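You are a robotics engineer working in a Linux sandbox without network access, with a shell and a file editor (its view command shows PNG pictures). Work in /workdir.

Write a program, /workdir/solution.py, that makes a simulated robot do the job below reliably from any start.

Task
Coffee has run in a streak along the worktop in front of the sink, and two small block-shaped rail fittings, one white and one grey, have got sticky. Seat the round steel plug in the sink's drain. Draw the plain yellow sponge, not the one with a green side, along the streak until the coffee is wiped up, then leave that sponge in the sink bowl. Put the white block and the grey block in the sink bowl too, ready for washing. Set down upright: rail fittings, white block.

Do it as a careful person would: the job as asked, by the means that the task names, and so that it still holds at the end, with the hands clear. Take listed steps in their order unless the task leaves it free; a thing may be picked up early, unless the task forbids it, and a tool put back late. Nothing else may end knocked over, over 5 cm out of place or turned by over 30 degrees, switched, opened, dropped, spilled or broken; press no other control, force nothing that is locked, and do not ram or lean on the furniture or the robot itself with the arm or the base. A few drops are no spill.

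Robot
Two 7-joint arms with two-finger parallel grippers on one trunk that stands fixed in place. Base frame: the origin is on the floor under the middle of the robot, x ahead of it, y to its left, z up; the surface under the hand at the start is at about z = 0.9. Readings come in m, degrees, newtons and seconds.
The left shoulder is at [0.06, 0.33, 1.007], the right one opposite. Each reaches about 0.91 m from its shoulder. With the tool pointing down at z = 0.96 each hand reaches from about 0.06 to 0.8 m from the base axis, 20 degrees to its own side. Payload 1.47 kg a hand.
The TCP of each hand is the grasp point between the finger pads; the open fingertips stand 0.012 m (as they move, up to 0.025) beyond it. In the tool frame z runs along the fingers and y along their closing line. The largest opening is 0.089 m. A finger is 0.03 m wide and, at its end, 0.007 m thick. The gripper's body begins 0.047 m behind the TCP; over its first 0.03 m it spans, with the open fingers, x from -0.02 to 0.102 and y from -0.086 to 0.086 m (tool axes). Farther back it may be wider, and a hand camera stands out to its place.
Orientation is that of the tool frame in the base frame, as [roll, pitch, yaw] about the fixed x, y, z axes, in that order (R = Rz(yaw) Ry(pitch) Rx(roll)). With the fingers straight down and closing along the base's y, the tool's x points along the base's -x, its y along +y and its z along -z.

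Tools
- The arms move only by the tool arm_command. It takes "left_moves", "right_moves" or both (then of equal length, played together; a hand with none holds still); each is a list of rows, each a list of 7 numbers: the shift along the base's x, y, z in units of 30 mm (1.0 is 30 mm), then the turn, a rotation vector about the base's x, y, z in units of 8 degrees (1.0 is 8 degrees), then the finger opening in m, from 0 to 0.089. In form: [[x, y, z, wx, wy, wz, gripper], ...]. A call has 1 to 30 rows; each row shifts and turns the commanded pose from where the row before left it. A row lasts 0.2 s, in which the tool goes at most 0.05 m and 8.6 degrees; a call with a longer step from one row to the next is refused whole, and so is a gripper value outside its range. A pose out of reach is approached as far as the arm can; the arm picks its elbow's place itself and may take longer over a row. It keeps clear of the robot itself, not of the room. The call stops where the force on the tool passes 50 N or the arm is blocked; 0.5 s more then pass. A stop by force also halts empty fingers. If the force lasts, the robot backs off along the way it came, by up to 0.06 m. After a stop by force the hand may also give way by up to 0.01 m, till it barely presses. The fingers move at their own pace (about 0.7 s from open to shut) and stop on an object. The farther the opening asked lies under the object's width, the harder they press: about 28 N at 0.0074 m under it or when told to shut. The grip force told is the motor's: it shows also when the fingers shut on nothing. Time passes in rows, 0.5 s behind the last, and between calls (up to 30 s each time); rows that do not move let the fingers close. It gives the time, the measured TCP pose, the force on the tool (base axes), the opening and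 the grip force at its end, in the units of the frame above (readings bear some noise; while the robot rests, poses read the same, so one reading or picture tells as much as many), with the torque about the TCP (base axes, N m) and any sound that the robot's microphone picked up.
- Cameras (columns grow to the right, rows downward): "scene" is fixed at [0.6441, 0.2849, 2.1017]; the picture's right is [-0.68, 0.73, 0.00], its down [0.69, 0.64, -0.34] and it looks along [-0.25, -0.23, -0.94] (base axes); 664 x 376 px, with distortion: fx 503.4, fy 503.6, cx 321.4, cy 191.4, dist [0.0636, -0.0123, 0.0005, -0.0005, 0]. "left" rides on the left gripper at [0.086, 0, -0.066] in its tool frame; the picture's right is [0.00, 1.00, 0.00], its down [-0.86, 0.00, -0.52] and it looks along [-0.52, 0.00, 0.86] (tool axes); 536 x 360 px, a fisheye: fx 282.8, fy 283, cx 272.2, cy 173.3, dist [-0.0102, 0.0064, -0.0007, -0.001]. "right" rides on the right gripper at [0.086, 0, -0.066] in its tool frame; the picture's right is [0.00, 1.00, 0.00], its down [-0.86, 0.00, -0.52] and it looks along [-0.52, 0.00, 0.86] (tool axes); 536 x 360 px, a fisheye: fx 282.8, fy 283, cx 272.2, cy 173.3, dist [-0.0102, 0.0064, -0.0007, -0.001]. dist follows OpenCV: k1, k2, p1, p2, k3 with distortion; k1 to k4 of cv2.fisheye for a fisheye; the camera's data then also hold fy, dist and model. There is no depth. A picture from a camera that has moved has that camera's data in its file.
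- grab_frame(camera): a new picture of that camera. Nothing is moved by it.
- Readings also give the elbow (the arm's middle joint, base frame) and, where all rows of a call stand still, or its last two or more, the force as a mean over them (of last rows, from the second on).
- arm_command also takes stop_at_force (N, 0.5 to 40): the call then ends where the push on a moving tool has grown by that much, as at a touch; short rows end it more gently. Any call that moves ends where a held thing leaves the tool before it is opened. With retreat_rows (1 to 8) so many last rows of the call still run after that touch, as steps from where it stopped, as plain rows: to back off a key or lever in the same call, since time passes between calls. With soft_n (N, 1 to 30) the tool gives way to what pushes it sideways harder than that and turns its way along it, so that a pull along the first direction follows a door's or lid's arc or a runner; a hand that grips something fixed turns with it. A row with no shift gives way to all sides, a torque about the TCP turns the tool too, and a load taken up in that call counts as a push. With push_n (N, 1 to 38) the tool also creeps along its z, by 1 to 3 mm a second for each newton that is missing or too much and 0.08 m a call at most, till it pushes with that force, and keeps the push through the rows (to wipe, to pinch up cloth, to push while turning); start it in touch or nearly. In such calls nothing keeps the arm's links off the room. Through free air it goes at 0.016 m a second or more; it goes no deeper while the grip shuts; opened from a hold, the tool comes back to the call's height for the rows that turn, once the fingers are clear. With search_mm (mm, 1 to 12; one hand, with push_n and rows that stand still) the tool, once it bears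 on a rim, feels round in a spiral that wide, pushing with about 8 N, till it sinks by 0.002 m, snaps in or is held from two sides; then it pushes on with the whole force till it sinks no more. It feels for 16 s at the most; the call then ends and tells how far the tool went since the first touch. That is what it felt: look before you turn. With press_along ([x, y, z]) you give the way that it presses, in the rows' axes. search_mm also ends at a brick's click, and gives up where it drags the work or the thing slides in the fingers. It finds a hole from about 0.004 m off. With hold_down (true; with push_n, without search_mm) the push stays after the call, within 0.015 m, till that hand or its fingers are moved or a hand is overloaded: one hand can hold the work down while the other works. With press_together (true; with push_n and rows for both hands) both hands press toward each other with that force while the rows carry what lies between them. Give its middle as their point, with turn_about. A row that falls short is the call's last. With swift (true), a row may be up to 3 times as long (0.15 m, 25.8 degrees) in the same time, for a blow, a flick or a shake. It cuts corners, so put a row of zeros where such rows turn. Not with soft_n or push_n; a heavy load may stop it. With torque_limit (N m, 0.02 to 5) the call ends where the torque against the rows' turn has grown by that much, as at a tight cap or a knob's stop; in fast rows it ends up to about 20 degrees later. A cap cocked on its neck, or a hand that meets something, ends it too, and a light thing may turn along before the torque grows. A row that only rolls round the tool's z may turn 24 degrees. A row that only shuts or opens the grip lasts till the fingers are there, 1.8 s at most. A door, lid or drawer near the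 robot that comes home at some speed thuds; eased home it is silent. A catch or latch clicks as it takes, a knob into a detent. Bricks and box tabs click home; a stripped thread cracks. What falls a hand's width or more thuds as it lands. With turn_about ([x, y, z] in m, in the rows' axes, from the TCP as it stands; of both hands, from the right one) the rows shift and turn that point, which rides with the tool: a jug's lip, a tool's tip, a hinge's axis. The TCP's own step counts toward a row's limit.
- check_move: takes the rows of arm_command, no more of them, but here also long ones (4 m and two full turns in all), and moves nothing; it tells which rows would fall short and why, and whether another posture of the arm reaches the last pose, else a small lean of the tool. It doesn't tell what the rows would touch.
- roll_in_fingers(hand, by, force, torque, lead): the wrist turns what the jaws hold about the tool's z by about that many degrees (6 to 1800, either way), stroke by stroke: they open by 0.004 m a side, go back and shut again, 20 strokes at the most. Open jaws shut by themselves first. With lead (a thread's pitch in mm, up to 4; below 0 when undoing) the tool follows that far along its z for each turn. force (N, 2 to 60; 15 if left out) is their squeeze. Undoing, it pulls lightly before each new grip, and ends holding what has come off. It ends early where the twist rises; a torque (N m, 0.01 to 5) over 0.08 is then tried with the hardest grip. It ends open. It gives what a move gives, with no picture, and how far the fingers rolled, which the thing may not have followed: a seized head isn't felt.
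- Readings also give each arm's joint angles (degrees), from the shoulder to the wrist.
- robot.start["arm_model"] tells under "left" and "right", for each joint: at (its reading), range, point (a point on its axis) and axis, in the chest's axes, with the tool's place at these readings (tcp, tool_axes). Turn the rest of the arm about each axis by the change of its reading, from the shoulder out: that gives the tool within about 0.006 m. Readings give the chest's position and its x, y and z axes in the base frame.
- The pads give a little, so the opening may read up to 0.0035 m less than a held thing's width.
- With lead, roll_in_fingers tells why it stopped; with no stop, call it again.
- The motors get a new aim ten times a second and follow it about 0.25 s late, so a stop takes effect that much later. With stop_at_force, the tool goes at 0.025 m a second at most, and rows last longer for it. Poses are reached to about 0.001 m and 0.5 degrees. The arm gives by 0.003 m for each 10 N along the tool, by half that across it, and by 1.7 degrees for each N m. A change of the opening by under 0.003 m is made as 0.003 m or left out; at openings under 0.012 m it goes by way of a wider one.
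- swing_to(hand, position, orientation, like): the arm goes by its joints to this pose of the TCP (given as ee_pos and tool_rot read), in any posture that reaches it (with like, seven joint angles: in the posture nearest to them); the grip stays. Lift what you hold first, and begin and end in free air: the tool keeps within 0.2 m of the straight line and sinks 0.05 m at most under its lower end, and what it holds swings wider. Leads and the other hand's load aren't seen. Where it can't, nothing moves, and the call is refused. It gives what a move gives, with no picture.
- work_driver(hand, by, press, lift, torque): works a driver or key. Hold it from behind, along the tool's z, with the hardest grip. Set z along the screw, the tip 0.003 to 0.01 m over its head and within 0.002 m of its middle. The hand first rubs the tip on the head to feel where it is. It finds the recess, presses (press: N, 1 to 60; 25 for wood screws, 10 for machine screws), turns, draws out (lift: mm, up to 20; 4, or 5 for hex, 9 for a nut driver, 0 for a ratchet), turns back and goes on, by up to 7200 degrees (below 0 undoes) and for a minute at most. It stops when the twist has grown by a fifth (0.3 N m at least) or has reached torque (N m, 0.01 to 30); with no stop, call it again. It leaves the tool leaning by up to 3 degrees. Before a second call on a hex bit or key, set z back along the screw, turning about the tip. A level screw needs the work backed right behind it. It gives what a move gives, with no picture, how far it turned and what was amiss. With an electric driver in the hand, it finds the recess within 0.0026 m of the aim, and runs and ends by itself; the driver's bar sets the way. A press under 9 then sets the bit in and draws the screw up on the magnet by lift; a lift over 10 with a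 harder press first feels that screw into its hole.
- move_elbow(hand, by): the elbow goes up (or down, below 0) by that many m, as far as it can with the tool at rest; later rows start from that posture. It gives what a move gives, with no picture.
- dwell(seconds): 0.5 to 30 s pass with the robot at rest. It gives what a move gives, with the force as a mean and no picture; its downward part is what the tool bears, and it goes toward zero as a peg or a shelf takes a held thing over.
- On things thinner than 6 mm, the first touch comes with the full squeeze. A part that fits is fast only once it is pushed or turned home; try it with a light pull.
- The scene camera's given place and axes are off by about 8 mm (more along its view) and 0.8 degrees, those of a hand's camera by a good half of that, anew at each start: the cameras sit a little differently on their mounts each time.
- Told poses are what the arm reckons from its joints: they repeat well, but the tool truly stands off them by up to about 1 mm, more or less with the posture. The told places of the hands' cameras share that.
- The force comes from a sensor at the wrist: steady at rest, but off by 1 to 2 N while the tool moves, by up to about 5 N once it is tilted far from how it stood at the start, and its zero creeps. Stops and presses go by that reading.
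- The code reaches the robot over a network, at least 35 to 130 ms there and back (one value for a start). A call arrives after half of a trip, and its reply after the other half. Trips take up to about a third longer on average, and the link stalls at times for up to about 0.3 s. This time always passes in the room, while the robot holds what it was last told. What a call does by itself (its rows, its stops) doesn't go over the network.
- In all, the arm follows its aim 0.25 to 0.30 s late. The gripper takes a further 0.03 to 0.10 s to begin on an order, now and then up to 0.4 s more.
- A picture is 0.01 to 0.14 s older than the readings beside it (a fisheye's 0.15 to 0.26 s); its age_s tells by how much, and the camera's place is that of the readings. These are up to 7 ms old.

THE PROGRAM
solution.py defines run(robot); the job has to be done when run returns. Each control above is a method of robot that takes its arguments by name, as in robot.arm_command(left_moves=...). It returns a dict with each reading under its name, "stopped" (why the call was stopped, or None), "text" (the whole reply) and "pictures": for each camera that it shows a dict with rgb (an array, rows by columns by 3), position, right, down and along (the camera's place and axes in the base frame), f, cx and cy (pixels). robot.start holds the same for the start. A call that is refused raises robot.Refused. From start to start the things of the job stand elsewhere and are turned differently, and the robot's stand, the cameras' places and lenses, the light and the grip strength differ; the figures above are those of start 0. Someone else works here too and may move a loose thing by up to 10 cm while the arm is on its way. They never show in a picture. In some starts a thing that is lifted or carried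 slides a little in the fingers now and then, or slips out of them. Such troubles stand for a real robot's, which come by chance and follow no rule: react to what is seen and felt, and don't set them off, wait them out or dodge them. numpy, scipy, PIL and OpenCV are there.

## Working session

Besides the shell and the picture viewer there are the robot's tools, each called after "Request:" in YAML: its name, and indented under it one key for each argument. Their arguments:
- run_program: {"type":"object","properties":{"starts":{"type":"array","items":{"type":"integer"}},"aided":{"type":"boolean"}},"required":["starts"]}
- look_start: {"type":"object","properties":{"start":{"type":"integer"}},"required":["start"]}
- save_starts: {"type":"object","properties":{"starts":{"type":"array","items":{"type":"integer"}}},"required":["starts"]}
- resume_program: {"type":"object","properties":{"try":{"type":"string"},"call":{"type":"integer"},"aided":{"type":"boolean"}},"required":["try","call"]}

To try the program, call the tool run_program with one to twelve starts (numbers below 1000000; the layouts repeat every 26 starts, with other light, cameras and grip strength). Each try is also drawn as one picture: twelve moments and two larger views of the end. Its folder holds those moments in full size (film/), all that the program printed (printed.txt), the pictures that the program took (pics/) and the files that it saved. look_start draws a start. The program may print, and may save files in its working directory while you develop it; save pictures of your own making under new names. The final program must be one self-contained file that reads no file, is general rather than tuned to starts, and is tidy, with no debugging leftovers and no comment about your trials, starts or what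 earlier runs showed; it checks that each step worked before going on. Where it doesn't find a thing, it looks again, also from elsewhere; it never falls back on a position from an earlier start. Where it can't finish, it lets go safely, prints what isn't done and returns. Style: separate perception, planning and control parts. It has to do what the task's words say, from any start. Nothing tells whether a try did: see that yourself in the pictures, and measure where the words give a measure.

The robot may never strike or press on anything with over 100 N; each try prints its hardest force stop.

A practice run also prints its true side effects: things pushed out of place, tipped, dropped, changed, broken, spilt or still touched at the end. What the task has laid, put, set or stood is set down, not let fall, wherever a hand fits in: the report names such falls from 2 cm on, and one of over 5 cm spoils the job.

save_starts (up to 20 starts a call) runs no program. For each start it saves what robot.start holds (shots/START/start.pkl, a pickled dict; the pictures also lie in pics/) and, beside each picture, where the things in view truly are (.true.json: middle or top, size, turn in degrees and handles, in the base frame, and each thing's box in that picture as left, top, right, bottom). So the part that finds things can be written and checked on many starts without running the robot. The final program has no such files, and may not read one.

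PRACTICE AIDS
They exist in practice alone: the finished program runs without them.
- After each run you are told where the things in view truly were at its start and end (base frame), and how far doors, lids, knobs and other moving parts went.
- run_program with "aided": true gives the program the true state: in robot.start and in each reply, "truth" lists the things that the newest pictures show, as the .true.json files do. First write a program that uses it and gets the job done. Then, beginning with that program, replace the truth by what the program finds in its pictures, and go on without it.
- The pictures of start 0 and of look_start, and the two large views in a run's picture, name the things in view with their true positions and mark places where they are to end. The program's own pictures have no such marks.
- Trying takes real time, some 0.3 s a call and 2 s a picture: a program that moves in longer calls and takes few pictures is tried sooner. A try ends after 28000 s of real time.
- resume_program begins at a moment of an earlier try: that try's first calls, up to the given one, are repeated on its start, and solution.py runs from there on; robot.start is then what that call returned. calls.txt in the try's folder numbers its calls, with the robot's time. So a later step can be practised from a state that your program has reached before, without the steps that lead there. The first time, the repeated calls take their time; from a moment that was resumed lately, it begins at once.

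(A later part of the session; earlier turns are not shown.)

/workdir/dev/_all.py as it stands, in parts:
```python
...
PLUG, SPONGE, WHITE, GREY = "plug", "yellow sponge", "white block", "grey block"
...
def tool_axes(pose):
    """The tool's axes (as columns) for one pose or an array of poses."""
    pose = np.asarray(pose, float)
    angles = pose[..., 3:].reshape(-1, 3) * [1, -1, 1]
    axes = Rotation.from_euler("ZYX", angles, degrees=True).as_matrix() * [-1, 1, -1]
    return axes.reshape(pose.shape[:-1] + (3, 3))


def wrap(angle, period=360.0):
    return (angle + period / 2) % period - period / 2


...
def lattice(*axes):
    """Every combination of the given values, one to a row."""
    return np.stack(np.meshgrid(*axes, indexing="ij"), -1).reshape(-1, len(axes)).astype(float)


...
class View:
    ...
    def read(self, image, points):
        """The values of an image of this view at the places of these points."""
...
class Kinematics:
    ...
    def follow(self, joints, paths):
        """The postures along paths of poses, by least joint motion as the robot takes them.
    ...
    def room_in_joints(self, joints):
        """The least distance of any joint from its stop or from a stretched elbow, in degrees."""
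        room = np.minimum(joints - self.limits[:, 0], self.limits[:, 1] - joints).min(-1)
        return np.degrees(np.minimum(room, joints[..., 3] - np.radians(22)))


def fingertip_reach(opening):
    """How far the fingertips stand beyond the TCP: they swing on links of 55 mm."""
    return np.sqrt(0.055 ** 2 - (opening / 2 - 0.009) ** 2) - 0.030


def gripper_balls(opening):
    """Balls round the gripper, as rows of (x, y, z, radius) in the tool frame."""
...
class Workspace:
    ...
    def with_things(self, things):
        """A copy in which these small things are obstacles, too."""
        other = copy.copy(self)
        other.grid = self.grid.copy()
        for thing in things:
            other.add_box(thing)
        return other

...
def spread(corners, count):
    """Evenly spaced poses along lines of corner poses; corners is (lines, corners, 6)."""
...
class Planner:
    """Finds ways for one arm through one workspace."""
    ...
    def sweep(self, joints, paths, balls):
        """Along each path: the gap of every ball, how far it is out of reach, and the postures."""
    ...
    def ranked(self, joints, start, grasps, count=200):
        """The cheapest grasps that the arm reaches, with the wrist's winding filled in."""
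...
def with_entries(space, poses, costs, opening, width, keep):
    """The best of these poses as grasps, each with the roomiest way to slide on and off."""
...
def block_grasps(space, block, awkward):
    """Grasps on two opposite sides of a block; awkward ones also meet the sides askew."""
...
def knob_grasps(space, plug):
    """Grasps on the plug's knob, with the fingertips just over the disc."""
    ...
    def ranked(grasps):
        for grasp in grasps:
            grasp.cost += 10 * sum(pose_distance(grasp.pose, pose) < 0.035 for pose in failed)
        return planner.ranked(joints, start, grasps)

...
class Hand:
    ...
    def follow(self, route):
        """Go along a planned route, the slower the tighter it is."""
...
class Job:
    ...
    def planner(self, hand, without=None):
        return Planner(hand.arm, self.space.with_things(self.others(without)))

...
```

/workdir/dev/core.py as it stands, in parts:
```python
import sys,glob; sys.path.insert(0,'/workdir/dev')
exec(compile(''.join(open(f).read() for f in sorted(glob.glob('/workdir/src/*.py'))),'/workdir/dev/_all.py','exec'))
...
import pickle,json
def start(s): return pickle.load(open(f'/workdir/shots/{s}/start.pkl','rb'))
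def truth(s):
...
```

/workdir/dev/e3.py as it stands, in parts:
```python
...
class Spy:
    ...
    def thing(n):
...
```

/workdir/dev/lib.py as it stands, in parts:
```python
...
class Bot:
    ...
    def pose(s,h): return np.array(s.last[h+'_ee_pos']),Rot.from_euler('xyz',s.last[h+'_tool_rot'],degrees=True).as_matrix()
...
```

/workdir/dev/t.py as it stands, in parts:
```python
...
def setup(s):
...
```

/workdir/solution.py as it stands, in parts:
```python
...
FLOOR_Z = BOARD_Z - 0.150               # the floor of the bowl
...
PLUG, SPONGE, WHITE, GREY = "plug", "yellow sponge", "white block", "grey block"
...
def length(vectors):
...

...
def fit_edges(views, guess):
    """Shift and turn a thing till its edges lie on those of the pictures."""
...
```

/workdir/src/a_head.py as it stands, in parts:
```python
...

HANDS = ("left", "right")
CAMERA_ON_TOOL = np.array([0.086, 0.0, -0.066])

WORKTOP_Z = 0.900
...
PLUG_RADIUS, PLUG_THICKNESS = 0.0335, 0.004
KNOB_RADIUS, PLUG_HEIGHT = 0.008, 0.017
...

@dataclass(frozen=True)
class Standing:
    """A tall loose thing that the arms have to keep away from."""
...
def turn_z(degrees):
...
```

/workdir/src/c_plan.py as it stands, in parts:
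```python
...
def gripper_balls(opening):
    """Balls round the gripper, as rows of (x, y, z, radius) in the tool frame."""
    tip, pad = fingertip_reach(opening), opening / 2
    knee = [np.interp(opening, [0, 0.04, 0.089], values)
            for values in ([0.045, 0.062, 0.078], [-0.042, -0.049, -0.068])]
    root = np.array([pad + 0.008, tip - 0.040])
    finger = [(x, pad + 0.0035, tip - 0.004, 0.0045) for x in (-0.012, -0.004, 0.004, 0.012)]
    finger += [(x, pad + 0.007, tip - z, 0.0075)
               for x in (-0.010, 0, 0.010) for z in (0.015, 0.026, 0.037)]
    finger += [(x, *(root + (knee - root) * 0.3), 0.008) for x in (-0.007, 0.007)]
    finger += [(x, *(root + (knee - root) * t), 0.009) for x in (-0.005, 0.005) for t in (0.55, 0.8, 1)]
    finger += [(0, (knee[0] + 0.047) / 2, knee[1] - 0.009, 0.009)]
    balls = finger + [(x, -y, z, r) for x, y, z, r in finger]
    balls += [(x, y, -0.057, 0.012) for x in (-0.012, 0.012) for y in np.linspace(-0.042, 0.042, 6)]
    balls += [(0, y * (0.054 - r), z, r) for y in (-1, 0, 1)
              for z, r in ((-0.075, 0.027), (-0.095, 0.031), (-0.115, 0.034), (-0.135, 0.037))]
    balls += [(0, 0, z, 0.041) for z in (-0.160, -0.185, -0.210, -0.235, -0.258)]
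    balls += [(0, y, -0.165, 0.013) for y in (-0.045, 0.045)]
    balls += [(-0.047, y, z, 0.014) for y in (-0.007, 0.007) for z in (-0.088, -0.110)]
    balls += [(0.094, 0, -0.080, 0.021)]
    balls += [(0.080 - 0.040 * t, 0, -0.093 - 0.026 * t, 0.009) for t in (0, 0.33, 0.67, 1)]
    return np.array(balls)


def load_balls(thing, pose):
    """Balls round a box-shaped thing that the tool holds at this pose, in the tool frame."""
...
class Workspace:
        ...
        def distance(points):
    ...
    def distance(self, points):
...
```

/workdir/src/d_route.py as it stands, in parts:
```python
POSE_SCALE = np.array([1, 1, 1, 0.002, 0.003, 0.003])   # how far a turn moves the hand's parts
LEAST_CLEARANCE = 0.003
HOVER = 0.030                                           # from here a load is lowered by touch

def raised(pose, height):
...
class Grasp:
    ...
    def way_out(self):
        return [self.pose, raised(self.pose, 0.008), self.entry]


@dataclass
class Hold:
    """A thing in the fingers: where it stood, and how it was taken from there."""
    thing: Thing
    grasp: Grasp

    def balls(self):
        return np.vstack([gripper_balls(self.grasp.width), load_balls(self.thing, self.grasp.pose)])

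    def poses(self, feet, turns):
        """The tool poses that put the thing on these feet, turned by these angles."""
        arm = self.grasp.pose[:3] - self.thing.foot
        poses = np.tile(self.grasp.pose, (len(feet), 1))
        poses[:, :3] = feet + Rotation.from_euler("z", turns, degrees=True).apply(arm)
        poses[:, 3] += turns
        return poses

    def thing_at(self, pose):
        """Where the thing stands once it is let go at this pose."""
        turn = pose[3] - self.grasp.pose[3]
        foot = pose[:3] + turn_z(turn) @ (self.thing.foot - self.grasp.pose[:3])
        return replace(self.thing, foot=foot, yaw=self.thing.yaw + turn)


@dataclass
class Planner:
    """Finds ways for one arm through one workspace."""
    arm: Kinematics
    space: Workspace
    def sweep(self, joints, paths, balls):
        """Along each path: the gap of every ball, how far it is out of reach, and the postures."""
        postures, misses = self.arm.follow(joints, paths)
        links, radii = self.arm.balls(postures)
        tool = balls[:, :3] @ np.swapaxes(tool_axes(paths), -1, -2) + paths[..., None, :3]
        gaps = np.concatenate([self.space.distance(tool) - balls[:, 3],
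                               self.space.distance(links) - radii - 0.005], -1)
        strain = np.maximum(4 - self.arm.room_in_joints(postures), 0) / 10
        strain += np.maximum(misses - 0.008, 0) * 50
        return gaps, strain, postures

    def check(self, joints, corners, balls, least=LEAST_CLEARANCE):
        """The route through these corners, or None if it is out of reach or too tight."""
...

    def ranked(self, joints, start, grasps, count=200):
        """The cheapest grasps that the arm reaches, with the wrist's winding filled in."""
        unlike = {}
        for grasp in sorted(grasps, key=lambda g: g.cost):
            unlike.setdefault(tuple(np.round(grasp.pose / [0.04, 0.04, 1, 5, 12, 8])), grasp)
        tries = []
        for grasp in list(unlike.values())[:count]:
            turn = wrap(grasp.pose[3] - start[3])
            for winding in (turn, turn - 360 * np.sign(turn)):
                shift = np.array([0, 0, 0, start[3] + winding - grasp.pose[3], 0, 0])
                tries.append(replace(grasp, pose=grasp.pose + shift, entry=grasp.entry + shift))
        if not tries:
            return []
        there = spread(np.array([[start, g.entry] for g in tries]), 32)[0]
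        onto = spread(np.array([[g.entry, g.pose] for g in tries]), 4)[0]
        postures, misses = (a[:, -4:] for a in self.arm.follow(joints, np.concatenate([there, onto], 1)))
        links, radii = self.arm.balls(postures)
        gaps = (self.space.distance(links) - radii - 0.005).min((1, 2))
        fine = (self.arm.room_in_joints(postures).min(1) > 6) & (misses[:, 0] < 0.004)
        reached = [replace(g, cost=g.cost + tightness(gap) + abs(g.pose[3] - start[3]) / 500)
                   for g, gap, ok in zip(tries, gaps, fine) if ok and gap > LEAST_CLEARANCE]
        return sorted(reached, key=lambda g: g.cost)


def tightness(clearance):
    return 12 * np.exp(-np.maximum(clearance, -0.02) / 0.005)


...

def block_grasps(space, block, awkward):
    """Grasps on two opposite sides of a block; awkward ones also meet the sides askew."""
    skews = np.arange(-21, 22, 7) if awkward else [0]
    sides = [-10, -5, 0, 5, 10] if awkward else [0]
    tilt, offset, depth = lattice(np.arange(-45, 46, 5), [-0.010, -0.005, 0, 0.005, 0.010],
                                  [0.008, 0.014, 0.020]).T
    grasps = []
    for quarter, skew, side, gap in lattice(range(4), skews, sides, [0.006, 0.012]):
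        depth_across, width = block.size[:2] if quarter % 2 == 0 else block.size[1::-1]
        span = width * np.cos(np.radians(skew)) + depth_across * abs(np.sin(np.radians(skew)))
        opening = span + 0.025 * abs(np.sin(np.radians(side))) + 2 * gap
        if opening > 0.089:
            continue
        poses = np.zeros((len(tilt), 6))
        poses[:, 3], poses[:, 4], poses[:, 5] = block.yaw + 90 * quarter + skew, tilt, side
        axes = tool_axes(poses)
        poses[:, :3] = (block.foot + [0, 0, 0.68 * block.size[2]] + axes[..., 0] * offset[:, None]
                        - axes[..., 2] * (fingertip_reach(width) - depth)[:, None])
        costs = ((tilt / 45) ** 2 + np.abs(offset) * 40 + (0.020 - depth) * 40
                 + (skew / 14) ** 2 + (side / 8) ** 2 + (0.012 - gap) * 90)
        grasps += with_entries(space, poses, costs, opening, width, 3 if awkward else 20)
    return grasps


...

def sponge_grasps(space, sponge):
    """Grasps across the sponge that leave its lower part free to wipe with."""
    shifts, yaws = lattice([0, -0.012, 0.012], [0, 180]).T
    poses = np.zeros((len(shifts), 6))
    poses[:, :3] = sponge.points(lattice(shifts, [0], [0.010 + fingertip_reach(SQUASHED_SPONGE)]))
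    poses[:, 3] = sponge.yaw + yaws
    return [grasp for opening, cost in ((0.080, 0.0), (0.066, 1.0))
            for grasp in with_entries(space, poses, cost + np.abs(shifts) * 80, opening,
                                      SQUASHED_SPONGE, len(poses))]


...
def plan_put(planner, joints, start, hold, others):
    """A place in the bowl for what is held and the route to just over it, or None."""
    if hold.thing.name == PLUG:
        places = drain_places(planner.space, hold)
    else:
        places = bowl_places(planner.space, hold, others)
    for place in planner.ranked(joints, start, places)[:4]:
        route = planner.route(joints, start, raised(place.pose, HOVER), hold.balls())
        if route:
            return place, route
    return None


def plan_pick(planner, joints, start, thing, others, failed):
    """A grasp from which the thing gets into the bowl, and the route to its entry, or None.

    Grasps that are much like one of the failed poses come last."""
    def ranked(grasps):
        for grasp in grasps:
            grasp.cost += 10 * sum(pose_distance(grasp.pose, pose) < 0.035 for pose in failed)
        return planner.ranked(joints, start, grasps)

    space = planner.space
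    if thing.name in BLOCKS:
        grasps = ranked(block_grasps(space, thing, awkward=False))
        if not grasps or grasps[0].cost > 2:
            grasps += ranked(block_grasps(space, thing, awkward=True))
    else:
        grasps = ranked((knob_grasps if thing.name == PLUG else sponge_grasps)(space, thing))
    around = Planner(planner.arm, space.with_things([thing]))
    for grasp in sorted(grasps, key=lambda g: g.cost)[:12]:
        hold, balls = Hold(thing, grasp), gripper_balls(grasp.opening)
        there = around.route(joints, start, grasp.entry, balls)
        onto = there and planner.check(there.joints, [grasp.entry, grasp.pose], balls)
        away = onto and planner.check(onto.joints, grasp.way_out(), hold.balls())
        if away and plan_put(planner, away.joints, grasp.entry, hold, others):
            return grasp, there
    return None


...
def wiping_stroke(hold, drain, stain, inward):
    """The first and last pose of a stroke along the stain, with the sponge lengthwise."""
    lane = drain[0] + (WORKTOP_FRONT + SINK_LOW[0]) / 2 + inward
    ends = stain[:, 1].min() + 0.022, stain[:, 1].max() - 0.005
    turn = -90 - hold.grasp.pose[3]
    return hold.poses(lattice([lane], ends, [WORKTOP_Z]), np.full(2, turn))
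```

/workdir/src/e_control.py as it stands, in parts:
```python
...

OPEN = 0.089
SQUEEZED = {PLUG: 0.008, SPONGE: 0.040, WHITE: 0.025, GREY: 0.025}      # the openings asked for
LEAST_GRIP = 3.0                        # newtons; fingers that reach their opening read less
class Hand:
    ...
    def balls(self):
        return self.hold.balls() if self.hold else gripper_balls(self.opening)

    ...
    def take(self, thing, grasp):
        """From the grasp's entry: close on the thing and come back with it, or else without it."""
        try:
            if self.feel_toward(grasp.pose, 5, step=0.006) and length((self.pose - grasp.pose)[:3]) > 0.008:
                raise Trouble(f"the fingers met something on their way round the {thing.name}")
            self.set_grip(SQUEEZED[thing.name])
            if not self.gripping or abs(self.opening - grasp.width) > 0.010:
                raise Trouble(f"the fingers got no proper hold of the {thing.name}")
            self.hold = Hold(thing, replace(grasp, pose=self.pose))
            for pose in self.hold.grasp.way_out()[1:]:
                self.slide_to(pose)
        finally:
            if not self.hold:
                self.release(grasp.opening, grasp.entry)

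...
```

View /workdir/dev/m1.png

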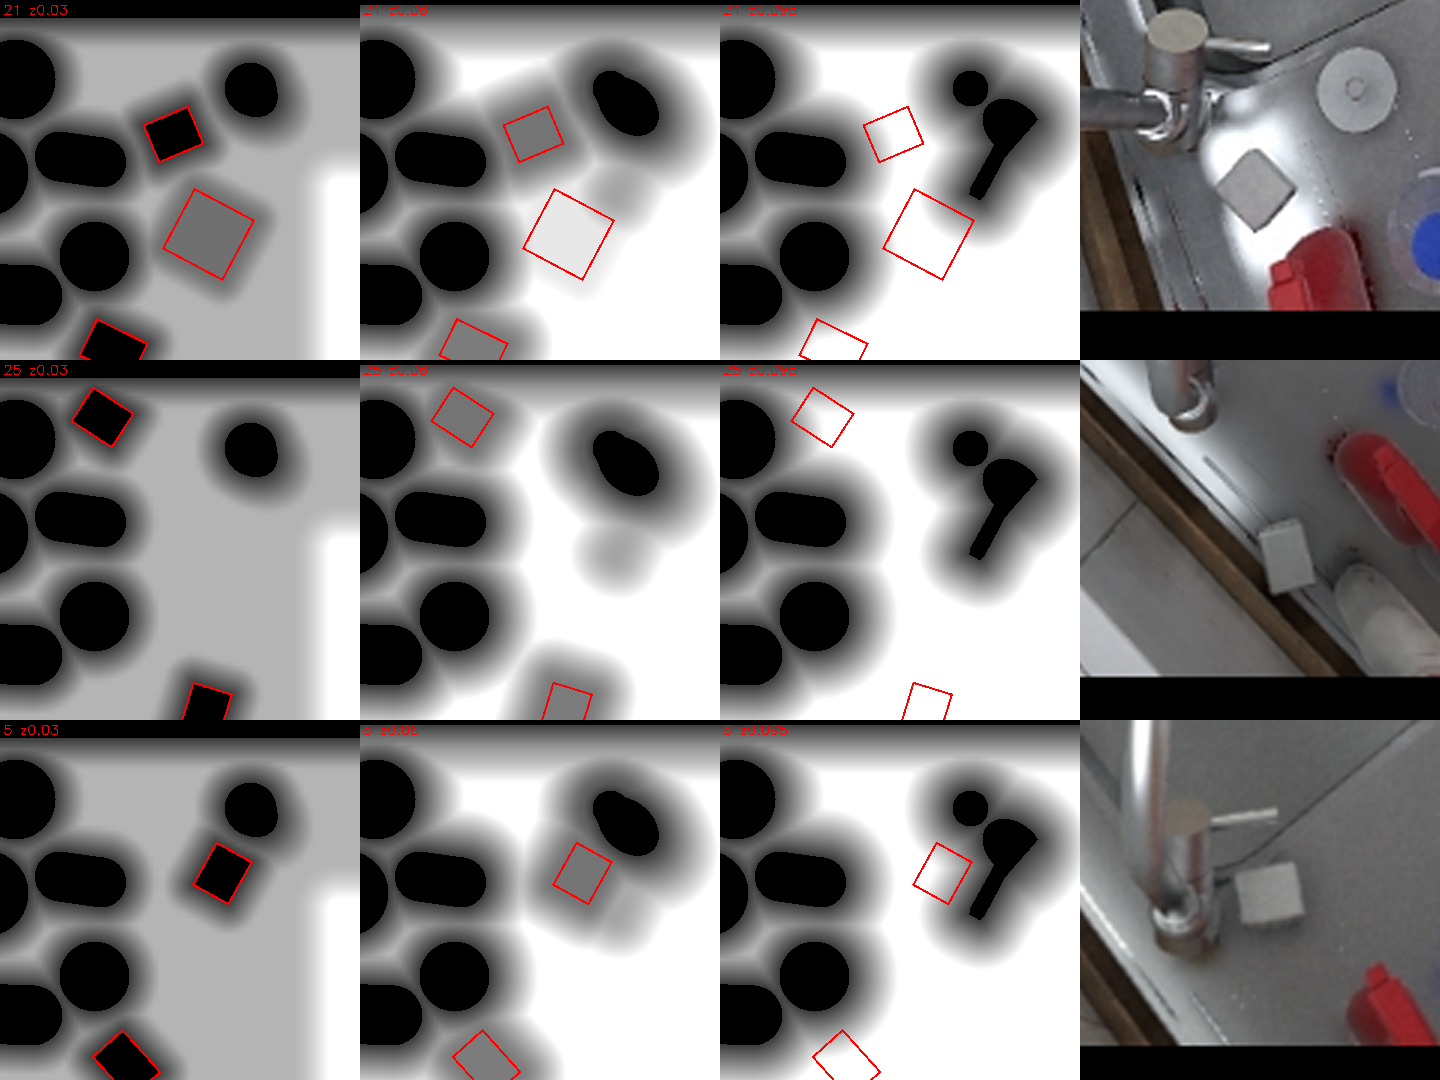

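```bash
cd /workdir/dev && grep -A3 "^rail end" ../runs/008_start51/log.txt; cat > t8.py <<'EOF'
from t import *
import core
def why(P,q,home,G,n=6):
    G=sorted(G,key=lambda g:g.cost);print('  grasps',len(G))
    for g in G[:n]:
        B=gripper_balls(g.opening);o=[]
        for w in (0,-360,360):
            sh=np.array([0,0,0,w,0,0]);y=g.pose[3]+w
            if not -20<y<350: continue
            path=np.concatenate([spread(np.array([[home,g.entry+sh]]),32)[0],spread(np.array([[g.entry+sh,g.pose+sh]]),4)[0]],1)
            gaps,strain,post=P.sweep(q,path,B);gp=gaps[0,-4:].min(0);k=gp[:len(B)].argmin();m=gp[len(B):].argmin()
            o.append('y%.0f tool %.0f %s arm %.0f #%d room %.0f miss %.3f'%(y,gp[k]*1000,np.round(B[k,:3]*1000).astype(int),gp[len(B)+m]*1000,m,P.arm.room_in_joints(post[0,-4:]).min(),P.arm.follow(q,path)[1][0,-4]))
        print('   ',np.round(g.pose[3:]),'%.1f'%g.cost,o)
dr,W,K,T,home,q=setup(21);P=Planner(K,W.with_things([T[WHITE],T[GREY]]))
why(P,q,home,knob_grasps(P.space,T[PLUG]),8)
P=Planner(K,W);why(P,q,home,block_grasps(P.space,T[GREY],True));print(len(P.ranked(q,home,block_grasps(P.space,T[GREY],True))))
dr,W,K,T,home,q=setup(25);P=Planner(K,W);why(P,q,home,block_grasps(P.space,T[GREY],True),10)
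EOF
OMP_NUM_THREADS=1 python3 t8.py
```

```text
rail end block [ 0.729  0.326  0.949 43.    10.     5.   ] 8.4 clr 0.007
  closed 0.0404 [ 0.  -0.5  0.7] 27.8
  lifted [-14.  -0.  24.] tilt 4 op 0.04
  above [-14.   0.  24.] tilt 4 op 0.04
  grasps 22
    [0. 0. 0.] 2.4 ['y0 tool 8 [-12  26  19] arm -5 #13 room 10 miss 0.000']
    [105.   0.   0.] 2.4 ['y105 tool 8 [-12  26  19] arm -8 #13 room 74 miss 0.000']
    [90.  0.  0.] 2.4 ['y90 tool 8 [-12  26  19] arm -8 #13 room 74 miss 0.000']
    [165.   0.   0.] 2.4 ['y165 tool 8 [-12  26  19] arm -10 #13 room 74 miss 0.000']
    [180.   0.   0.] 2.4 ['y180 tool 8 [-12  26  19] arm -10 #13 room 74 miss 0.000']
    [330.   0.   0.] 2.4 ['y330 tool 8 [-12  26  19] arm -13 #13 room 3 miss 0.000']
    [345.   0.   0.] 2.4 ['y345 tool 8 [-12  26  19] arm -13 #13 room -12 miss 0.000', 'y-15 tool 8 [-12  26  19] arm -4 #13 room -5 miss 0.000']
    [315.   0.   0.] 2.6 ['y315 tool 8 [-47  -7 -88] arm -13 #13 room 18 miss 0.000']
  grasps 52
    [217. -20.   5.] 6.5 ['y217 tool 6 [ -5  72 -61] arm -23 #13 room 78 miss 0.000']
    [397.  20.  -5.] 6.5 ['y37 tool 6 [  5 -72 -61] arm -21 #13 room 56 miss 0.000']
    [210. -30.   5.] 7.3 ['y210 tool 4 [ -5 -71 -59] arm -22 #13 room 70 miss 0.000']
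    [390.  30.  -5.] 7.3 ['y30 tool 4 [  5  71 -59] arm -17 #13 room 61 miss 0.000']
    [203. -35.   0.] 7.5 ['y203 tool 4 [  0  23 -95] arm -9 #13 room 69 miss 0.000']
    [383.  35.   0.] 7.5 ['y23 tool 4 [  0 -23 -95] arm -7 #13 room 59 miss 0.000']
0
  grasps 10
    [36. 10. 10.] 8.5 ['y36 tool 6 [-10 -42   3] arm 1 #11 room 24 miss 0.000']
    [36. 10.  5.] 8.5 ['y36 tool 4 [ -5  71 -60] arm -6 #12 room 20 miss 0.000']
    [36. 10. 10.] 8.6 ['y36 tool 6 [-10 -42   3] arm 5 #11 room 24 miss 0.000']
    [36. 10. 10.] 8.6 ['y36 tool 6 [-10 -42   3] arm 6 #16 room 24 miss 0.000']
    [36. 10.  5.] 8.6 ['y36 tool 5 [  5  71 -60] arm -2 #12 room 21 miss 0.000']
    [43. 10.  5.] 8.9 ['y43 tool 3 [  5  70 -59] arm -5 #11 room 28 miss 0.000']
    [36. 10.  5.] 8.9 ['y36 tool 5 [  5  71 -60] arm 2 #12 room 21 miss 0.000']
    [43.  5.  0.] 8.9 ['y43 tool 3 [  5  69 -58] arm -10 #11 room 23 miss 0.000']
    [43. 10.  5.] 9.3 ['y43 tool 3 [  5  70 -59] arm 5 #11 room 28 miss 0.000']
    [36. 10. 10.] 11.3 ['y36 tool 3 [-10 -48  -1] arm 6 #16 room 24 miss 0.000']
```

```bash
cd /workdir/dev && grep -v "^ " ../runs/008_start47/log.txt | head -5; cat > t9.py <<'EOF'
exec(open('t8.py').read().split('dr,W,K,T')[0])
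def allgrasps(space,block,skews,sides,keep):
    tilt, offset, depth = lattice(np.arange(-55, 56, 5), [-0.015,-0.010, -0.005, 0, 0.005, 0.010,0.015],[0.008, 0.014, 0.020]).T
    grasps = []
    for quarter, skew, side, gap in lattice(range(4), skews, sides, [0.005]):
        depth_across, width = block.size[:2] if quarter % 2 == 0 else block.size[1::-1]
        span = width * np.cos(np.radians(skew)) + depth_across * abs(np.sin(np.radians(skew)))
        opening = span + 0.025 * abs(np.sin(np.radians(side))) + 2 * gap
        if opening > 0.089: continue
        poses = np.zeros((len(tilt), 6))
        poses[:, 3], poses[:, 4], poses[:, 5] = block.yaw + 90 * quarter + skew, tilt, side
        axes = tool_axes(poses)
        poses[:, :3] = (block.foot + [0, 0, 0.68 * block.size[2]] + axes[..., 0] * offset[:, None]- axes[..., 2] * (fingertip_reach(width) - depth)[:, None])
        costs = ((tilt / 45) ** 2 + np.abs(offset) * 40 + (0.020 - depth) * 40+ (skew / 14) ** 2 + (side / 8) ** 2 + (0.012 - gap) * 90)
        grasps += with_entries(space, poses, costs, opening, width, keep)
    return grasps
for s in (21,25):
    dr,W,K,T,home,q=setup(s);P=Planner(K,W);t0=time.time()
    G=allgrasps(W,T[GREY],np.arange(-28,29,3.5),np.arange(-20,21,2.5),30);print(s,len(G),time.time()-t0)
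    R=P.ranked(q,home,G,1500);print(len(R),time.time()-t0)
    for g in R[:8]: print('  ',np.round(g.pose[:3]-T[GREY].foot,3),'skew %.0f'%wrap(g.pose[3]-T[GREY].yaw,90),'%.1f'%g.cost,end='');why(P,q,home,[g])
EOF
OMP_NUM_THREADS=1 python3 t9.py | grep -v "grasps$" | sed 's/  grasps 1//' | paste - - | cut -c1-220
```

```text
sink plug [5.60e-01 1.30e-01 9.36e-01 3.45e+02 0.00e+00 0.00e+00] 3.3 clr 0.021
yellow sponge [ 0.44  -0.39   0.933 -9.567  0.     0.   ] 0.9 clr 0.024
rail bracket [ 0.443  0.223  0.95  64.    10.    -5.   ] 1.5 clr 0.030
rail end block [ 6.52e-01  1.59e-01  9.48e-01  2.17e+02 -2.00e+01  0.00e+00] 11.9 clr 0.021
rail end block [ 6.52e-01  1.59e-01  9.48e-01  2.17e+02 -2.00e+01  0.00e+00] 10.8 clr 0.021
21 1974 6.9009339809417725	28 7.0185370445251465
   [-0.     0.001  0.052] skew 7 9.2	    [30. 45. -2.] 9.2 ['y30 tool 4 [  5 -70 -58] arm 15 #13 room 68 miss 0.000']
   [-0.     0.001  0.052] skew 7 9.4	    [210. -45.   2.] 9.4 ['y210 tool 4 [ -5  70 -58] arm 17 #13 room 69 miss 0.000']
   [0.    0.    0.052] skew 4 10.0	    [26. 45.  0.] 10.0 ['y26 tool 3 [  0 -23 -95] arm 16 #13 room 69 miss 0.000']
   [0.    0.    0.052] skew 4 10.3	    [206. -45.   0.] 10.3 ['y206 tool 3 [  0  23 -95] arm 17 #13 room 69 miss 0.000']
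   [ 0.009 -0.007  0.046] skew 28 10.5	    [141.   5.   2.] 10.5 ['y141 tool 6 [ 94   0 -80] arm 13 #12 room 16 miss 0.000']
   [ 0.01  -0.002  0.046] skew -28 13.3	    [175.   0.  -2.] 13.3 ['y175 tool 6 [ -5 -67 -54] arm 6 #12 room 38 miss 0.000']
   [0.002 0.001 0.047] skew -28 13.3	    [85. -5.  8.] 13.3 ['y85 tool 4 [ 94   0 -80] arm 9 #12 room 16 miss 0.000']
   [-0.02  -0.007  0.028] skew -4 14.0	    [200. -55.   0.] 14.0 ['y200 tool 2 [ 12  42 -57] arm 30 #0 room 45 miss 0.000']
25 193 6.240494728088379	3 6.2719268798828125
   [-0.012 -0.011  0.046] skew -21 12.5	    [36.  5.  8.] 12.5 ['y36 tool 7 [ -5  71 -60] arm 5 #11 room 13 miss 0.000']
   [-0.012 -0.011  0.046] skew -18 13.8	    [40.  5.  5.] 13.8 ['y40 tool 6 [  5  70 -59] arm 3 #11 room 20 miss 0.000']
   [-0.012 -0.011  0.046] skew -24 14.1	    [32.  5. 10.] 14.1 ['y32 tool 4 [ -5  72 -61] arm 8 #16 room 19 miss 0.000']
```

```bash
cd /workdir && python3 - <<'EOF'
p='/workdir/src/d_route.py';s=open(p).read()
a=s.index('@dataclass\nclass Hold');b=s.index('@dataclass\nclass Planner')
s=s[:a]+'''class Hold:
    """A thing in the fingers, which square it up with themselves as they close."""

    def __init__(self, thing, grasp):
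        self.grasp = grasp
        self.thing = replace(thing, yaw=thing.yaw + wrap(grasp.pose[3] - thing.yaw, 90))
        self.level = grasp.pose * [1, 1, 1, 1, 1, 0]    # the pose at which it stands upright
        pivot = thing.foot + [0, 0, GRASP_HEIGHT * thing.size[2]]
        self.level[:3] = pivot + tool_axes(self.level) @ ((grasp.pose[:3] - pivot) @ tool_axes(grasp.pose))
        self.balls = np.vstack([gripper_balls(grasp.width), load_balls(self.thing, self.level)])

    def poses(self, feet, turns):
        """The tool poses that put the thing on these feet, turned by these angles."""
        arm = self.level[:3] - self.thing.foot
        poses = np.tile(self.level, (len(feet), 1))
        poses[:, :3] = feet + Rotation.from_euler("z", turns, degrees=True).apply(arm)
        poses[:, 3] += turns
        return poses

    def thing_at(self, pose):
        """Where the thing stands once it is let go at this pose."""
        turn = pose[3] - self.level[3]
        foot = pose[:3] + turn_z(turn) @ (self.thing.foot - self.level[:3])
        return replace(self.thing, foot=foot, yaw=self.thing.yaw + turn)


'''+s[b:]
s=s.replace("hold.balls()","hold.balls")
s=s.replace('''HOVER = 0.030 ''','''GRASP_HEIGHT = 0.68                                     # as a share of a block's height
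HOVER = 0.030 ''')
a=s.index('    def ranked(self');b=s.index('def tightness')
s=s[:a]+'''    def ranked(self, joints, start, grasps, count=1500):
        """The unlike grasps that the arm reaches, cheapest first, with the wrist's winding filled in."""
        tries = []
        for grasp in sorted(grasps, key=lambda g: g.cost)[:count]:
            turn = wrap(grasp.pose[3] - start[3])
            for winding in (turn, turn - 360 * np.sign(turn)):
                shift = np.array([0, 0, 0, start[3] + winding - grasp.pose[3], 0, 0])
                tries.append(replace(grasp, pose=grasp.pose + shift, entry=grasp.entry + shift))
        if not tries:
            return []
        there = spread(np.array([[start, g.entry] for g in tries]), 32)[0]
        onto = spread(np.array([[g.entry, g.pose] for g in tries]), 4)[0]
        postures, misses = (a[:, -4:] for a in self.arm.follow(joints, np.concatenate([there, onto], 1)))
        links, radii = self.arm.balls(postures)
        gaps = (self.space.distance(links) - radii - ARM_MARGIN).min((1, 2))
        fine = (self.arm.room_in_joints(postures).min(1) > 6) & (misses[:, 0] < 0.004)
        reached = [replace(g, cost=g.cost + tightness(gap) + abs(g.pose[3] - start[3]) / 500)
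                   for g, gap, ok in zip(tries, gaps, fine) if ok and gap > LEAST_CLEARANCE]
        unlike = {}
        for grasp in sorted(reached, key=lambda g: g.cost):
            unlike.setdefault(tuple(np.round(grasp.pose / [0.04, 0.04, 1, 8, 12, 8])), grasp)
        return list(unlike.values())


'''+s[b:]
s=s.replace("self.space.distance(links) - radii - 0.005], -1)","self.space.distance(links) - radii - ARM_MARGIN], -1)")
s=s.replace("LEAST_CLEARANCE = 0.003\n","LEAST_CLEARANCE, ARM_MARGIN = 0.003, 0.005\n")
a=s.index('def block_grasps');b=s.index('def sponge_grasps')
s=s[:a]+'''def block_grasps(space, block, freedom):
    """Grasps on two opposite sides of a block; the more freedom, the more they may be askew."""
    steps = np.arange(-4 * freedom, 4 * freedom + 1)
    tilt, offset, depth = lattice(np.arange(-50, 51, 5), [-0.010, -0.005, 0, 0.005, 0.010],
                                  [0.008, 0.014, 0.020]).T
    grasps = []
    for quarter, skew, side, gap in lattice(range(4), 3.5 * steps, 2.0 * steps, [0.005, 0.011]):
        breadth, width = block.size[:2] if quarter % 2 == 0 else block.size[1::-1]
        span = width * np.cos(np.radians(skew)) + breadth * abs(np.sin(np.radians(skew)))
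        opening = span + 0.025 * abs(np.sin(np.radians(side))) + 2 * gap
        if opening > OPEN:
            continue
        poses = np.zeros((len(tilt), 6))
        poses[:, 3], poses[:, 4], poses[:, 5] = block.yaw + 90 * quarter + skew, tilt, side
        axes = tool_axes(poses)
        poses[:, :3] = (block.foot + [0, 0, GRASP_HEIGHT * block.size[2]] + axes[..., 0] * offset[:, None]
                        - axes[..., 2] * (fingertip_reach(width) - depth)[:, None])
        costs = ((tilt / 45) ** 2 + np.abs(offset) * 40 + (0.020 - depth) * 40
                 + (skew / 14) ** 2 + (side / 8) ** 2 + (0.011 - gap) * 90)
        grasps += with_entries(space, poses, costs, opening, width, 20)
    return grasps


def knob_grasps(space, plug):
    """Grasps on the plug's knob, with the lowest corner of the fingertips just over the disc."""
    width = 2 * KNOB_RADIUS
    poses = lattice([0], [0], [0], np.arange(0, 360, 15), np.arange(-20, 21, 5), [0])
    axes, slope = tool_axes(poses), np.sin(np.radians(poses[:, 4]))
    offset = 0.018 * np.abs(slope) * np.sign(axes[:, 2, 0])
    poses[:, :3] = plug.foot + axes[..., 0] * offset[:, None] - axes[..., 2] * fingertip_reach(width)
    poses[:, 2] += PLUG_THICKNESS + 0.003 + (0.015 - np.abs(offset)) * np.abs(slope)
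    return [grasp for opening, cost in ((0.044, 0.0), (0.030, 0.5))
            for grasp in with_entries(space, poses, cost + 20 * slope ** 2, opening, width, len(poses))]


'''+s[b:]
s=s.replace('''        grasps = ranked(block_grasps(space, thing, awkward=False))
        if not grasps or grasps[0].cost > 2:
            grasps += ranked(block_grasps(space, thing, awkward=True))
''','''        for freedom, good_enough in enumerate((2, 5, np.inf)):
            grasps = ranked(block_grasps(space, thing, freedom))
            if grasps and grasps[0].cost < good_enough:
                break
''')
s=s.replace('''    for grasp in sorted(grasps, key=lambda g: g.cost)[:12]:''','''    for grasp in grasps[:12]:''')
s=s.replace('''        away = onto and planner.check(onto.joints, grasp.way_out(), hold.balls)
        if away and plan_put(''','''        away = onto and planner.check(onto.joints, grasp.way_out(), hold.balls)
        if away and away.clearance.min() > 0 and plan_put(''')
s=s.replace("return [self.pose, raised(self.pose, 0.008), self.entry]","return [raised(self.pose, 0.008), self.entry]")
s=s.replace("turn = -90 - hold.grasp.pose[3]","turn = -90 - hold.level[3]")
open(p,'w').write(s)
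p='/workdir/src/e_control.py';s=open(p).read()
s=s.replace("self.hold.balls()","self.hold.balls").replace("way_out()[1:]","way_out()").replace("OPEN = 0.089\n","")
s=s.replace("abs(self.opening - grasp.width) > 0.010","not grasp.width - 0.008 < self.opening < grasp.opening - 0.004")
open(p,'w').write(s)
p='/workdir/src/a_head.py';s=open(p).read()
s=s.replace('''HANDS = ("left", "right")
''','''HANDS = ("left", "right")
OPEN = 0.089
''')
open(p,'w').write(s)
p='/workdir/src/c_plan.py';s=open(p).read()
s=s.replace("[0, 0.04, 0.089]","[0, 0.04, OPEN]")
open(p,'w').write(s)
EOF
cd dev; (OMP_NUM_THREADS=1 python3 t.py 2 3 5 6 7 11 12 > /tmp/a.txt 2>&1 & sleep 2; OMP_NUM_THREADS=1 python3 t.py 15 20 21 22 23 25 > /tmp/b.txt 2>&1; wait); cat /tmp/a.txt /tmp/b.txt
```

```text
2 plu c2.4 [0 0 0] sk0 clr[29, 8, 29] 3s | whi c0.6 [25  0  0] sk0 clr[28, 18, 15] 4s | gre c4.4 [84  0  4] sk-4 clr[7, 7, 7] 8s
3 plu c2.4 [0 0 0] sk0 clr[29, 8, 29] 3s | whi c0.6 [28  0  0] sk0 clr[29, 18, 19] 3s | gre c5.0 [141 -25  -4] sk14 clr[10, 9, 3] 12s
5 plu c2.4 [0 0 0] sk0 clr[29, 8, 29] 3s | whi c0.8 [42 15  0] sk0 clr[29, 21, 29] 4s | gre c8.4 [168 -50  -8] sk18 clr[7, 6, 10] 16s
6 plu c2.4 [0 0 0] sk0 clr[29, 8, 29] 3s | whi c0.7 [41  5  0] sk0 clr[28, 17, 19] 3s | gre c7.1 [133 -25 -16] sk7 clr[13, 12, 13] 21s
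7 plu c2.4 [0 0 0] sk0 clr[29, 8, 29] 3s | whi c0.5 [5 0 0] sk0 clr[29, 18, 22] 4s | gre c7.2 [ 60  20 -12] sk4 clr[17, 7, 8] 19s
11 plu c2.4 [0 0 0] sk0 clr[29, 8, 29] 3s | whi c0.7 [10 15  0] sk0 clr[29, 17, 29] 4s | gre c4.4 [344  -5   0] sk-14 clr[6, 10, 10] 9s
12 plu c2.4 [0 0 0] sk0 clr[29, 8, 29] 3s | whi c0.5 [3 0 0] sk0 clr[29, 18, 23] 4s | gre c4.3 [90 10 -6] sk7 clr[15, 8, 15] 8s
15 plu c2.4 [0 0 0] sk0 clr[29, 8, 29] 3s | whi c0.5 [26  0  0] sk0 clr[29, 20, 26] 4s | gre c4.0 [151   0  -2] sk0 clr[8, 9, 8] 10s
20 plu c2.4 [0 0 0] sk0 clr[29, 8, 29] 3s | whi c0.8 [42 15  0] sk0 clr[29, 21, 29] 4s | gre c4.3 [33 -5  6] sk0 clr[10, 10, 13] 9s
21 plu c3.1 [105  10   0] sk0 clr[18, 8, 12] 3s | whi c0.8 [64 10  0] sk0 clr[28, 16, 28] 4s | gre c13.0 [210 -40   2] sk7 clr[11, 3, 16] 18s
22 plu c2.4 [0 0 0] sk0 clr[29, 8, 29] 3s | whi c0.6 [15  0  0] sk0 clr[20, 18, 20] 4s | gre c4.6 [148 -30  -8] sk-7 clr[11, 9, 8] 9s
23 plu c2.4 [0 0 0] sk0 clr[29, 8, 29] 3s | whi c0.6 [ 7 10  0] sk0 clr[29, 18, 27] 4s | gre c2.9 [94  5 -4] sk4 clr[12, 10, 10] 8s
25 plu c2.4 [0 0 0] sk0 clr[29, 8, 29] 3s | whi c0.6 [-17   0   0] sk0 clr[29, 18, 19] 3s | gre c10.3 [36 10  8] sk-21 clr[12, 7, 9] 15s
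```

```bash
cd /workdir && cat > dev/wrap.py <<'EOF'


import pickle, traceback, sys
LOG=[];DATA=[];TRUTH={};NOW=[0]
def log(*a): LOG.append('%.0f '%NOW[0]+' '.join(str(x) for x in a))
NAME={PLUG:'sink plug',SPONGE:'yellow sponge',WHITE:'rail bracket',GREY:'rail end block'}
class Spy:
    def __init__(s,r): s.r=r;s.start=r.start;s.Refused=r.Refused;s.note(r.start);s.n=0
    def note(s,rep):
        t=rep.get('truth',[])
        if isinstance(t,dict): t=t.get('things',sum([v if isinstance(v,list) else v['things'] for v in t.values()],[]))
        for x in t:
            n=x['name'];o=TRUTH.get(n)
            if o and 'centre' in x and 'strip' not in n and n not in NAME.values() and length(np.subtract(x['centre'],o['centre']))>0.002: log('  MOVED',n,o['centre'],x['centre'])
            TRUTH[n]=x
    def __getattr__(s,n):
        def f(**k):
            rep=getattr(s.r,n)(**k);s.n+=1;NOW[0]=rep.get('time',NOW[0]);s.note(rep);s.last=rep
            if rep['stopped'] and 'changed by as much' not in rep['stopped']: log('  STOP call',s.n,rep['stopped'])
            for l in rep['text'].split('\n'):
                if 'sound' in l or 'heard' in l: log('  SOUND',l)
            if n=='grab_frame': s.pic=rep['pictures'][k['camera']]
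            return rep
        return f
def _wrap(c,name,after=None,before=None):
    f=getattr(c,name) if c else globals()[name]
    def g(*a,**k):
        if before: before(*a)
        r=f(*a,**k)
        if after: after(r,*a)
        return r
    setattr(c,name,g) if c else globals().__setitem__(name,g)
def desc(t):
    o='%s %s y%.0f s%.2f'%(t.name[:5],np.round(t.foot,3).tolist(),t.yaw,t.score);T=TRUTH.get(NAME.get(t.name))
    if T: o+=' err%s'%np.round((t.foot[:2]-T['centre'][:2])*1000).astype(int).tolist()+(' TILT%s'%T['tilt'] if T.get('tilt') else '')
    return o
def inhand(h,n):
    T=TRUTH.get(NAME[n]);return T and (np.round((np.array(T['centre'])-h.pose[:3])@tool_axes(h.pose)*1000).tolist(),T.get('tilt'))
_wrap(Hand,'look',lambda v,h:DATA.append(dict(tag='/'.join(f.name for f in traceback.extract_stack()[-7:-2] if f.name not in('g','work','run','_run','look_from')),cam=h.name,pic=h.robot.pic,tool=h.pose,opening=h.opening,balls=v.balls,truth=copy.deepcopy(TRUTH),t=NOW[0],call=h.robot.n)))
_wrap(None,'find_things',lambda r,V,names,*a:log('found',len(V),[n[:5] for n in names],' | '.join(desc(t) for t in r)))
_wrap(None,'calibrate',lambda r,*a:log('cal',np.round(r[0],4),r[2].count('left'),r[2].count('right')))
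_wrap(None,'find_bottle',lambda r,V,n,dr,*a:STAND.append(r and '%s %s %.0f s%.2f'%(n[:3],np.round((r.foot-dr)[:2]*1000).astype(int).tolist(),r.yaw,r.score)))
_wrap(None,'find_tub',lambda r,V,dr,*a:STAND.append(r and 'tub %s s%.2f'%(np.round((r.foot-dr)[:2]*1000).astype(int).tolist(),r.score)))
STAND=[]
_wrap(Job,'get_bearings',lambda r,j:log(*STAND))
_wrap(None,'still_there',lambda r,v,t:log('  entry',r,desc(fit_edges([v],t))))
_wrap(None,'plan_pick',lambda r,P,q,p,t,*a:log('pick',t.name,r and (np.round(r[0].pose,3).tolist(),'c%.1f op%.3f clr%.3f'%(r[0].cost,r[0].opening,r[1].clearance.min()))))
_wrap(None,'find_stain',lambda r,*a:log('  stain',a[2],r is not None and len(r)))
_wrap(Hand,'take',lambda r,h,t,g:log('  took op',h.opening,'short %.4f'%length((h.hold.grasp.pose-g.pose)[:3]),'call',h.robot.n))
_wrap(Hand,'release',None,lambda h,o,r:log('  release at',np.round(h.pose,3).tolist(),'op',h.opening,'call',h.robot.n,h.hold and 'dz %.4f'%(h.hold.thing_at(h.pose).foot[2]-FLOOR_Z)))
def print(*a): log('PRINT',*a);sys.stdout.write(' '.join(map(str,a))[:150]+'\n')
_run=run
def run(robot):
    spy=Spy(robot)
    for c,p in robot.start['pictures'].items(): DATA.append(dict(tag='start',cam=c,pic=p,tool=None,opening=0,balls=None,truth=copy.deepcopy(TRUTH),t=0,call=0))
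    try: _run(spy)
    except Exception: log(traceback.format_exc()[-900:]);print('crash')
    log('end')
    open('log.txt','w').write('\n'.join(LOG)+'\n');pickle.dump(DATA,open('data.pkl','wb'))
EOF
cat src/*.py dev/wrap.py > solution.py; python3 -m pyflakes solution.py 2>/dev/null | head; python3 -c "import solution"; df -h . | tail -1; du -sh runs
```

```text
/dev/vda        252G  2.1G   80G   3% /
590M	runs
```

Request:
run_program:
  starts: [52,99]
  aided: true

```text
start 52: the program ran to its end; ended at 472 s after 308 calls; force stops 0; side effects: none; picture: runs/010_start52/film.png
truly, at the start (base frame, m): sink plug middle [0.324, 0.158, 0.912], turned -88.0 degrees; sink drain top [0.485, -0.051, 0.754], turned -90.0 degrees; yellow sponge middle [0.44, -0.34, 0.916]; sink bowl top [0.485, -0.051, 0.754], turned -90.0 degrees; rail bracket middle [0.431, 0.175, 0.926], turned -166.0 degrees; rail end block middle [0.599, 0.169, 0.927], turned 54.0 degrees; lid middle [0.538, 0.294, 1.153], turned -76.0 degrees; ironing water bottle middle [0.538, 0.294, 1.031], turned -76.0 degrees; white edging strip middle [0.288, 0.267, 0.906], turned -75.0 degrees; white edging strip middle [0.335, 0.308, 0.906], turned -66.0 degrees; degreaser spray trigger middle [0.631, 0.277, 1.099], turned to -0.0 degrees (shut 0.0, open 24.0); limescale spray trigger middle [0.495, 0.422, 1.129], turned to -0.0 degrees (shut 0.0, open 24.0); limescale spray middle [0.5, 0.386, 1.036], turned -82.0 degrees; nail brush middle [0.26, -0.34, 0.917], turned -75.0 degrees; white edging strip middle [0.366, 0.371, 0.906], turned -66.0 degrees; sink tap lever middle [0.668, 0.101, 0.992], turned to -0.0 degrees (shut 0.0, open 60.0)
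truly, at the end (base frame, m): sink plug middle [0.486, -0.049, 0.762], turned -83.0 degrees; sink drain top [0.485, -0.051, 0.754], turned -90.0 degrees; yellow sponge middle [0.403, -0.11, 0.77]; sink bowl top [0.485, -0.051, 0.754], turned -90.0 degrees; rail bracket middle [0.404, 0.008, 0.776], turned -123.0 degrees; rail end block middle [0.565, -0.111, 0.777], turned 56.0 degrees; sponge middle [0.3, -0.55, 0.916]; nail brush middle [0.26, -0.34, 0.917], turned -75.0 degrees; limescale spray middle [0.5, 0.386, 1.036], turned -82.0 degrees; white edging strip middle [0.366, 0.371, 0.906], turned -66.0 degrees; white edging strip middle [0.335, 0.308, 0.906], turned -66.0 degrees; ironing water bottle middle [0.538, 0.294, 1.031], turned -76.0 degrees; white edging strip middle [0.288, 0.267, 0.906], turned -75.0 degrees; crank washer crank middle [0.64, -0.451, 1.057], turned to 0.0 degrees (shut 0.0, open 360.0); tap aerator middle [0.31, -0.7, 0.908], turned -90.0 degrees; scouring cream bottle middle [0.585, 0.467, 0.981], turned -90.0 degrees
truly, parts that move: degreaser spray trigger turns from 0 (shut) to 24 (open) degrees: -0 at the start, -0 to -0 on the way, -0 at the end; limescale spray trigger turns from 0 (shut) to 24 (open) degrees: -0 at the start, -0 to -0 on the way, -0 at the end; sink tap lever turns from 0 (shut) to 60 (open) degrees: -0 at the start, -0 to -0 on the way, -0 at the end; white sink drawer slides from 0 (shut) to 330 (open) mm: 0 at the start, 0 to 0 on the way, 0 at the end; crank washer crank turns from 0 (shut) to 360 (open) degrees: 0 at the start, 0 to 0 on the way, 0 at the end; ultrasonic bath time button slides from 0 (shut) to 3 (open) mm: -0 at the start, -0 to -0 on the way, -0 at the end; ultrasonic bath lid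 turns from 0 (shut) to 105 (open) degrees: -0 at the start, -0 to -0 on the way, -0 at the end
Setback in standing the white block in the bowl: not in its place in the bowl: plug

start 99: the program ran to its end; ended at 393 s after 211 calls; force stops 0; side effects: none; picture: runs/010_start99/film.png
truly, at the start (base frame, m): sink plug middle [0.56, 0.13, 0.912], turned 152.0 degrees; sink drain top [0.485, -0.101, 0.754], turned -90.0 degrees; yellow sponge middle [0.44, -0.39, 0.916]; sink bowl top [0.485, -0.101, 0.754], turned -90.0 degrees; rail bracket middle [0.445, 0.225, 0.926], turned -116.0 degrees; rail end block middle [0.66, 0.165, 0.927], turned 113.0 degrees; lid middle [0.538, 0.244, 1.153], turned -76.0 degrees; ironing water bottle middle [0.538, 0.244, 1.031], turned -76.0 degrees; white edging strip middle [0.288, 0.217, 0.906], turned -75.0 degrees; limescale spray trigger middle [0.495, 0.372, 1.129], turned to -0.0 degrees (shut 0.0, open 24.0); white edging strip middle [0.335, 0.258, 0.906], turned -66.0 degrees; limescale spray middle [0.5, 0.336, 1.036], turned -82.0 degrees; degreaser spray trigger middle [0.631, 0.227, 1.099], turned to -0.0 degrees (shut 0.0, open 24.0); white edging strip middle [0.365, 0.321, 0.906], turned -67.0 degrees; nail brush middle [0.26, -0.39, 0.917], turned -75.0 degrees; crank washer crank middle [0.64, -0.501, 1.057], turned to 0.0 degrees (shut 0.0, open 360.0)
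truly, at the end (base frame, m): sink plug middle [0.486, -0.101, 0.762], turned 137.0 degrees; sink drain top [0.485, -0.101, 0.754], turned -90.0 degrees; yellow sponge middle [0.402, -0.16, 0.77]; sink bowl top [0.485, -0.101, 0.754], turned -90.0 degrees; rail bracket middle [0.585, -0.1, 0.776], turned -179.0 degrees; rail end block middle [0.404, -0.04, 0.777], turned 132.0 degrees; nail brush middle [0.26, -0.39, 0.917], turned -75.0 degrees; lid middle [0.538, 0.244, 1.153], turned -76.0 degrees; sponge middle [0.3, -0.6, 0.916]; limescale spray middle [0.5, 0.336, 1.036], turned -82.0 degrees; white edging strip middle [0.365, 0.321, 0.906], turned -67.0 degrees; white edging strip middle [0.335, 0.258, 0.906], turned -66.0 degrees; ironing water bottle middle [0.538, 0.244, 1.031], turned -76.0 degrees; crank washer crank middle [0.64, -0.501, 1.057], turned to 0.0 degrees (shut 0.0, open 360.0); white edging strip middle [0.288, 0.217, 0.906], turned -75.0 degrees; scouring cream bottle middle [0.585, 0.417, 0.981], turned -90.0 degrees
truly, parts that move: limescale spray trigger turns from 0 (shut) to 24 (open) degrees: -0 at the start, -0 to -0 on the way, -0 at the end; degreaser spray trigger turns from 0 (shut) to 24 (open) degrees: -0 at the start, -0 to -0 on the way, -0 at the end; crank washer crank turns from 0 (shut) to 360 (open) degrees: 0 at the start, 0 to 0 on the way, 0 at the end; sink tap lever turns from 0 (shut) to 60 (open) degrees: -0 at the start, -0 to -0 on the way, -0 at the end; white sink drawer slides from 0 (shut) to 330 (open) mm: 0 at the start, 0 to 0 on the way, 0 at the end; ultrasonic bath time button slides from 0 (shut) to 3 (open) mm: -0 at the start, -0 to -0 on the way, -0 at the end
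```

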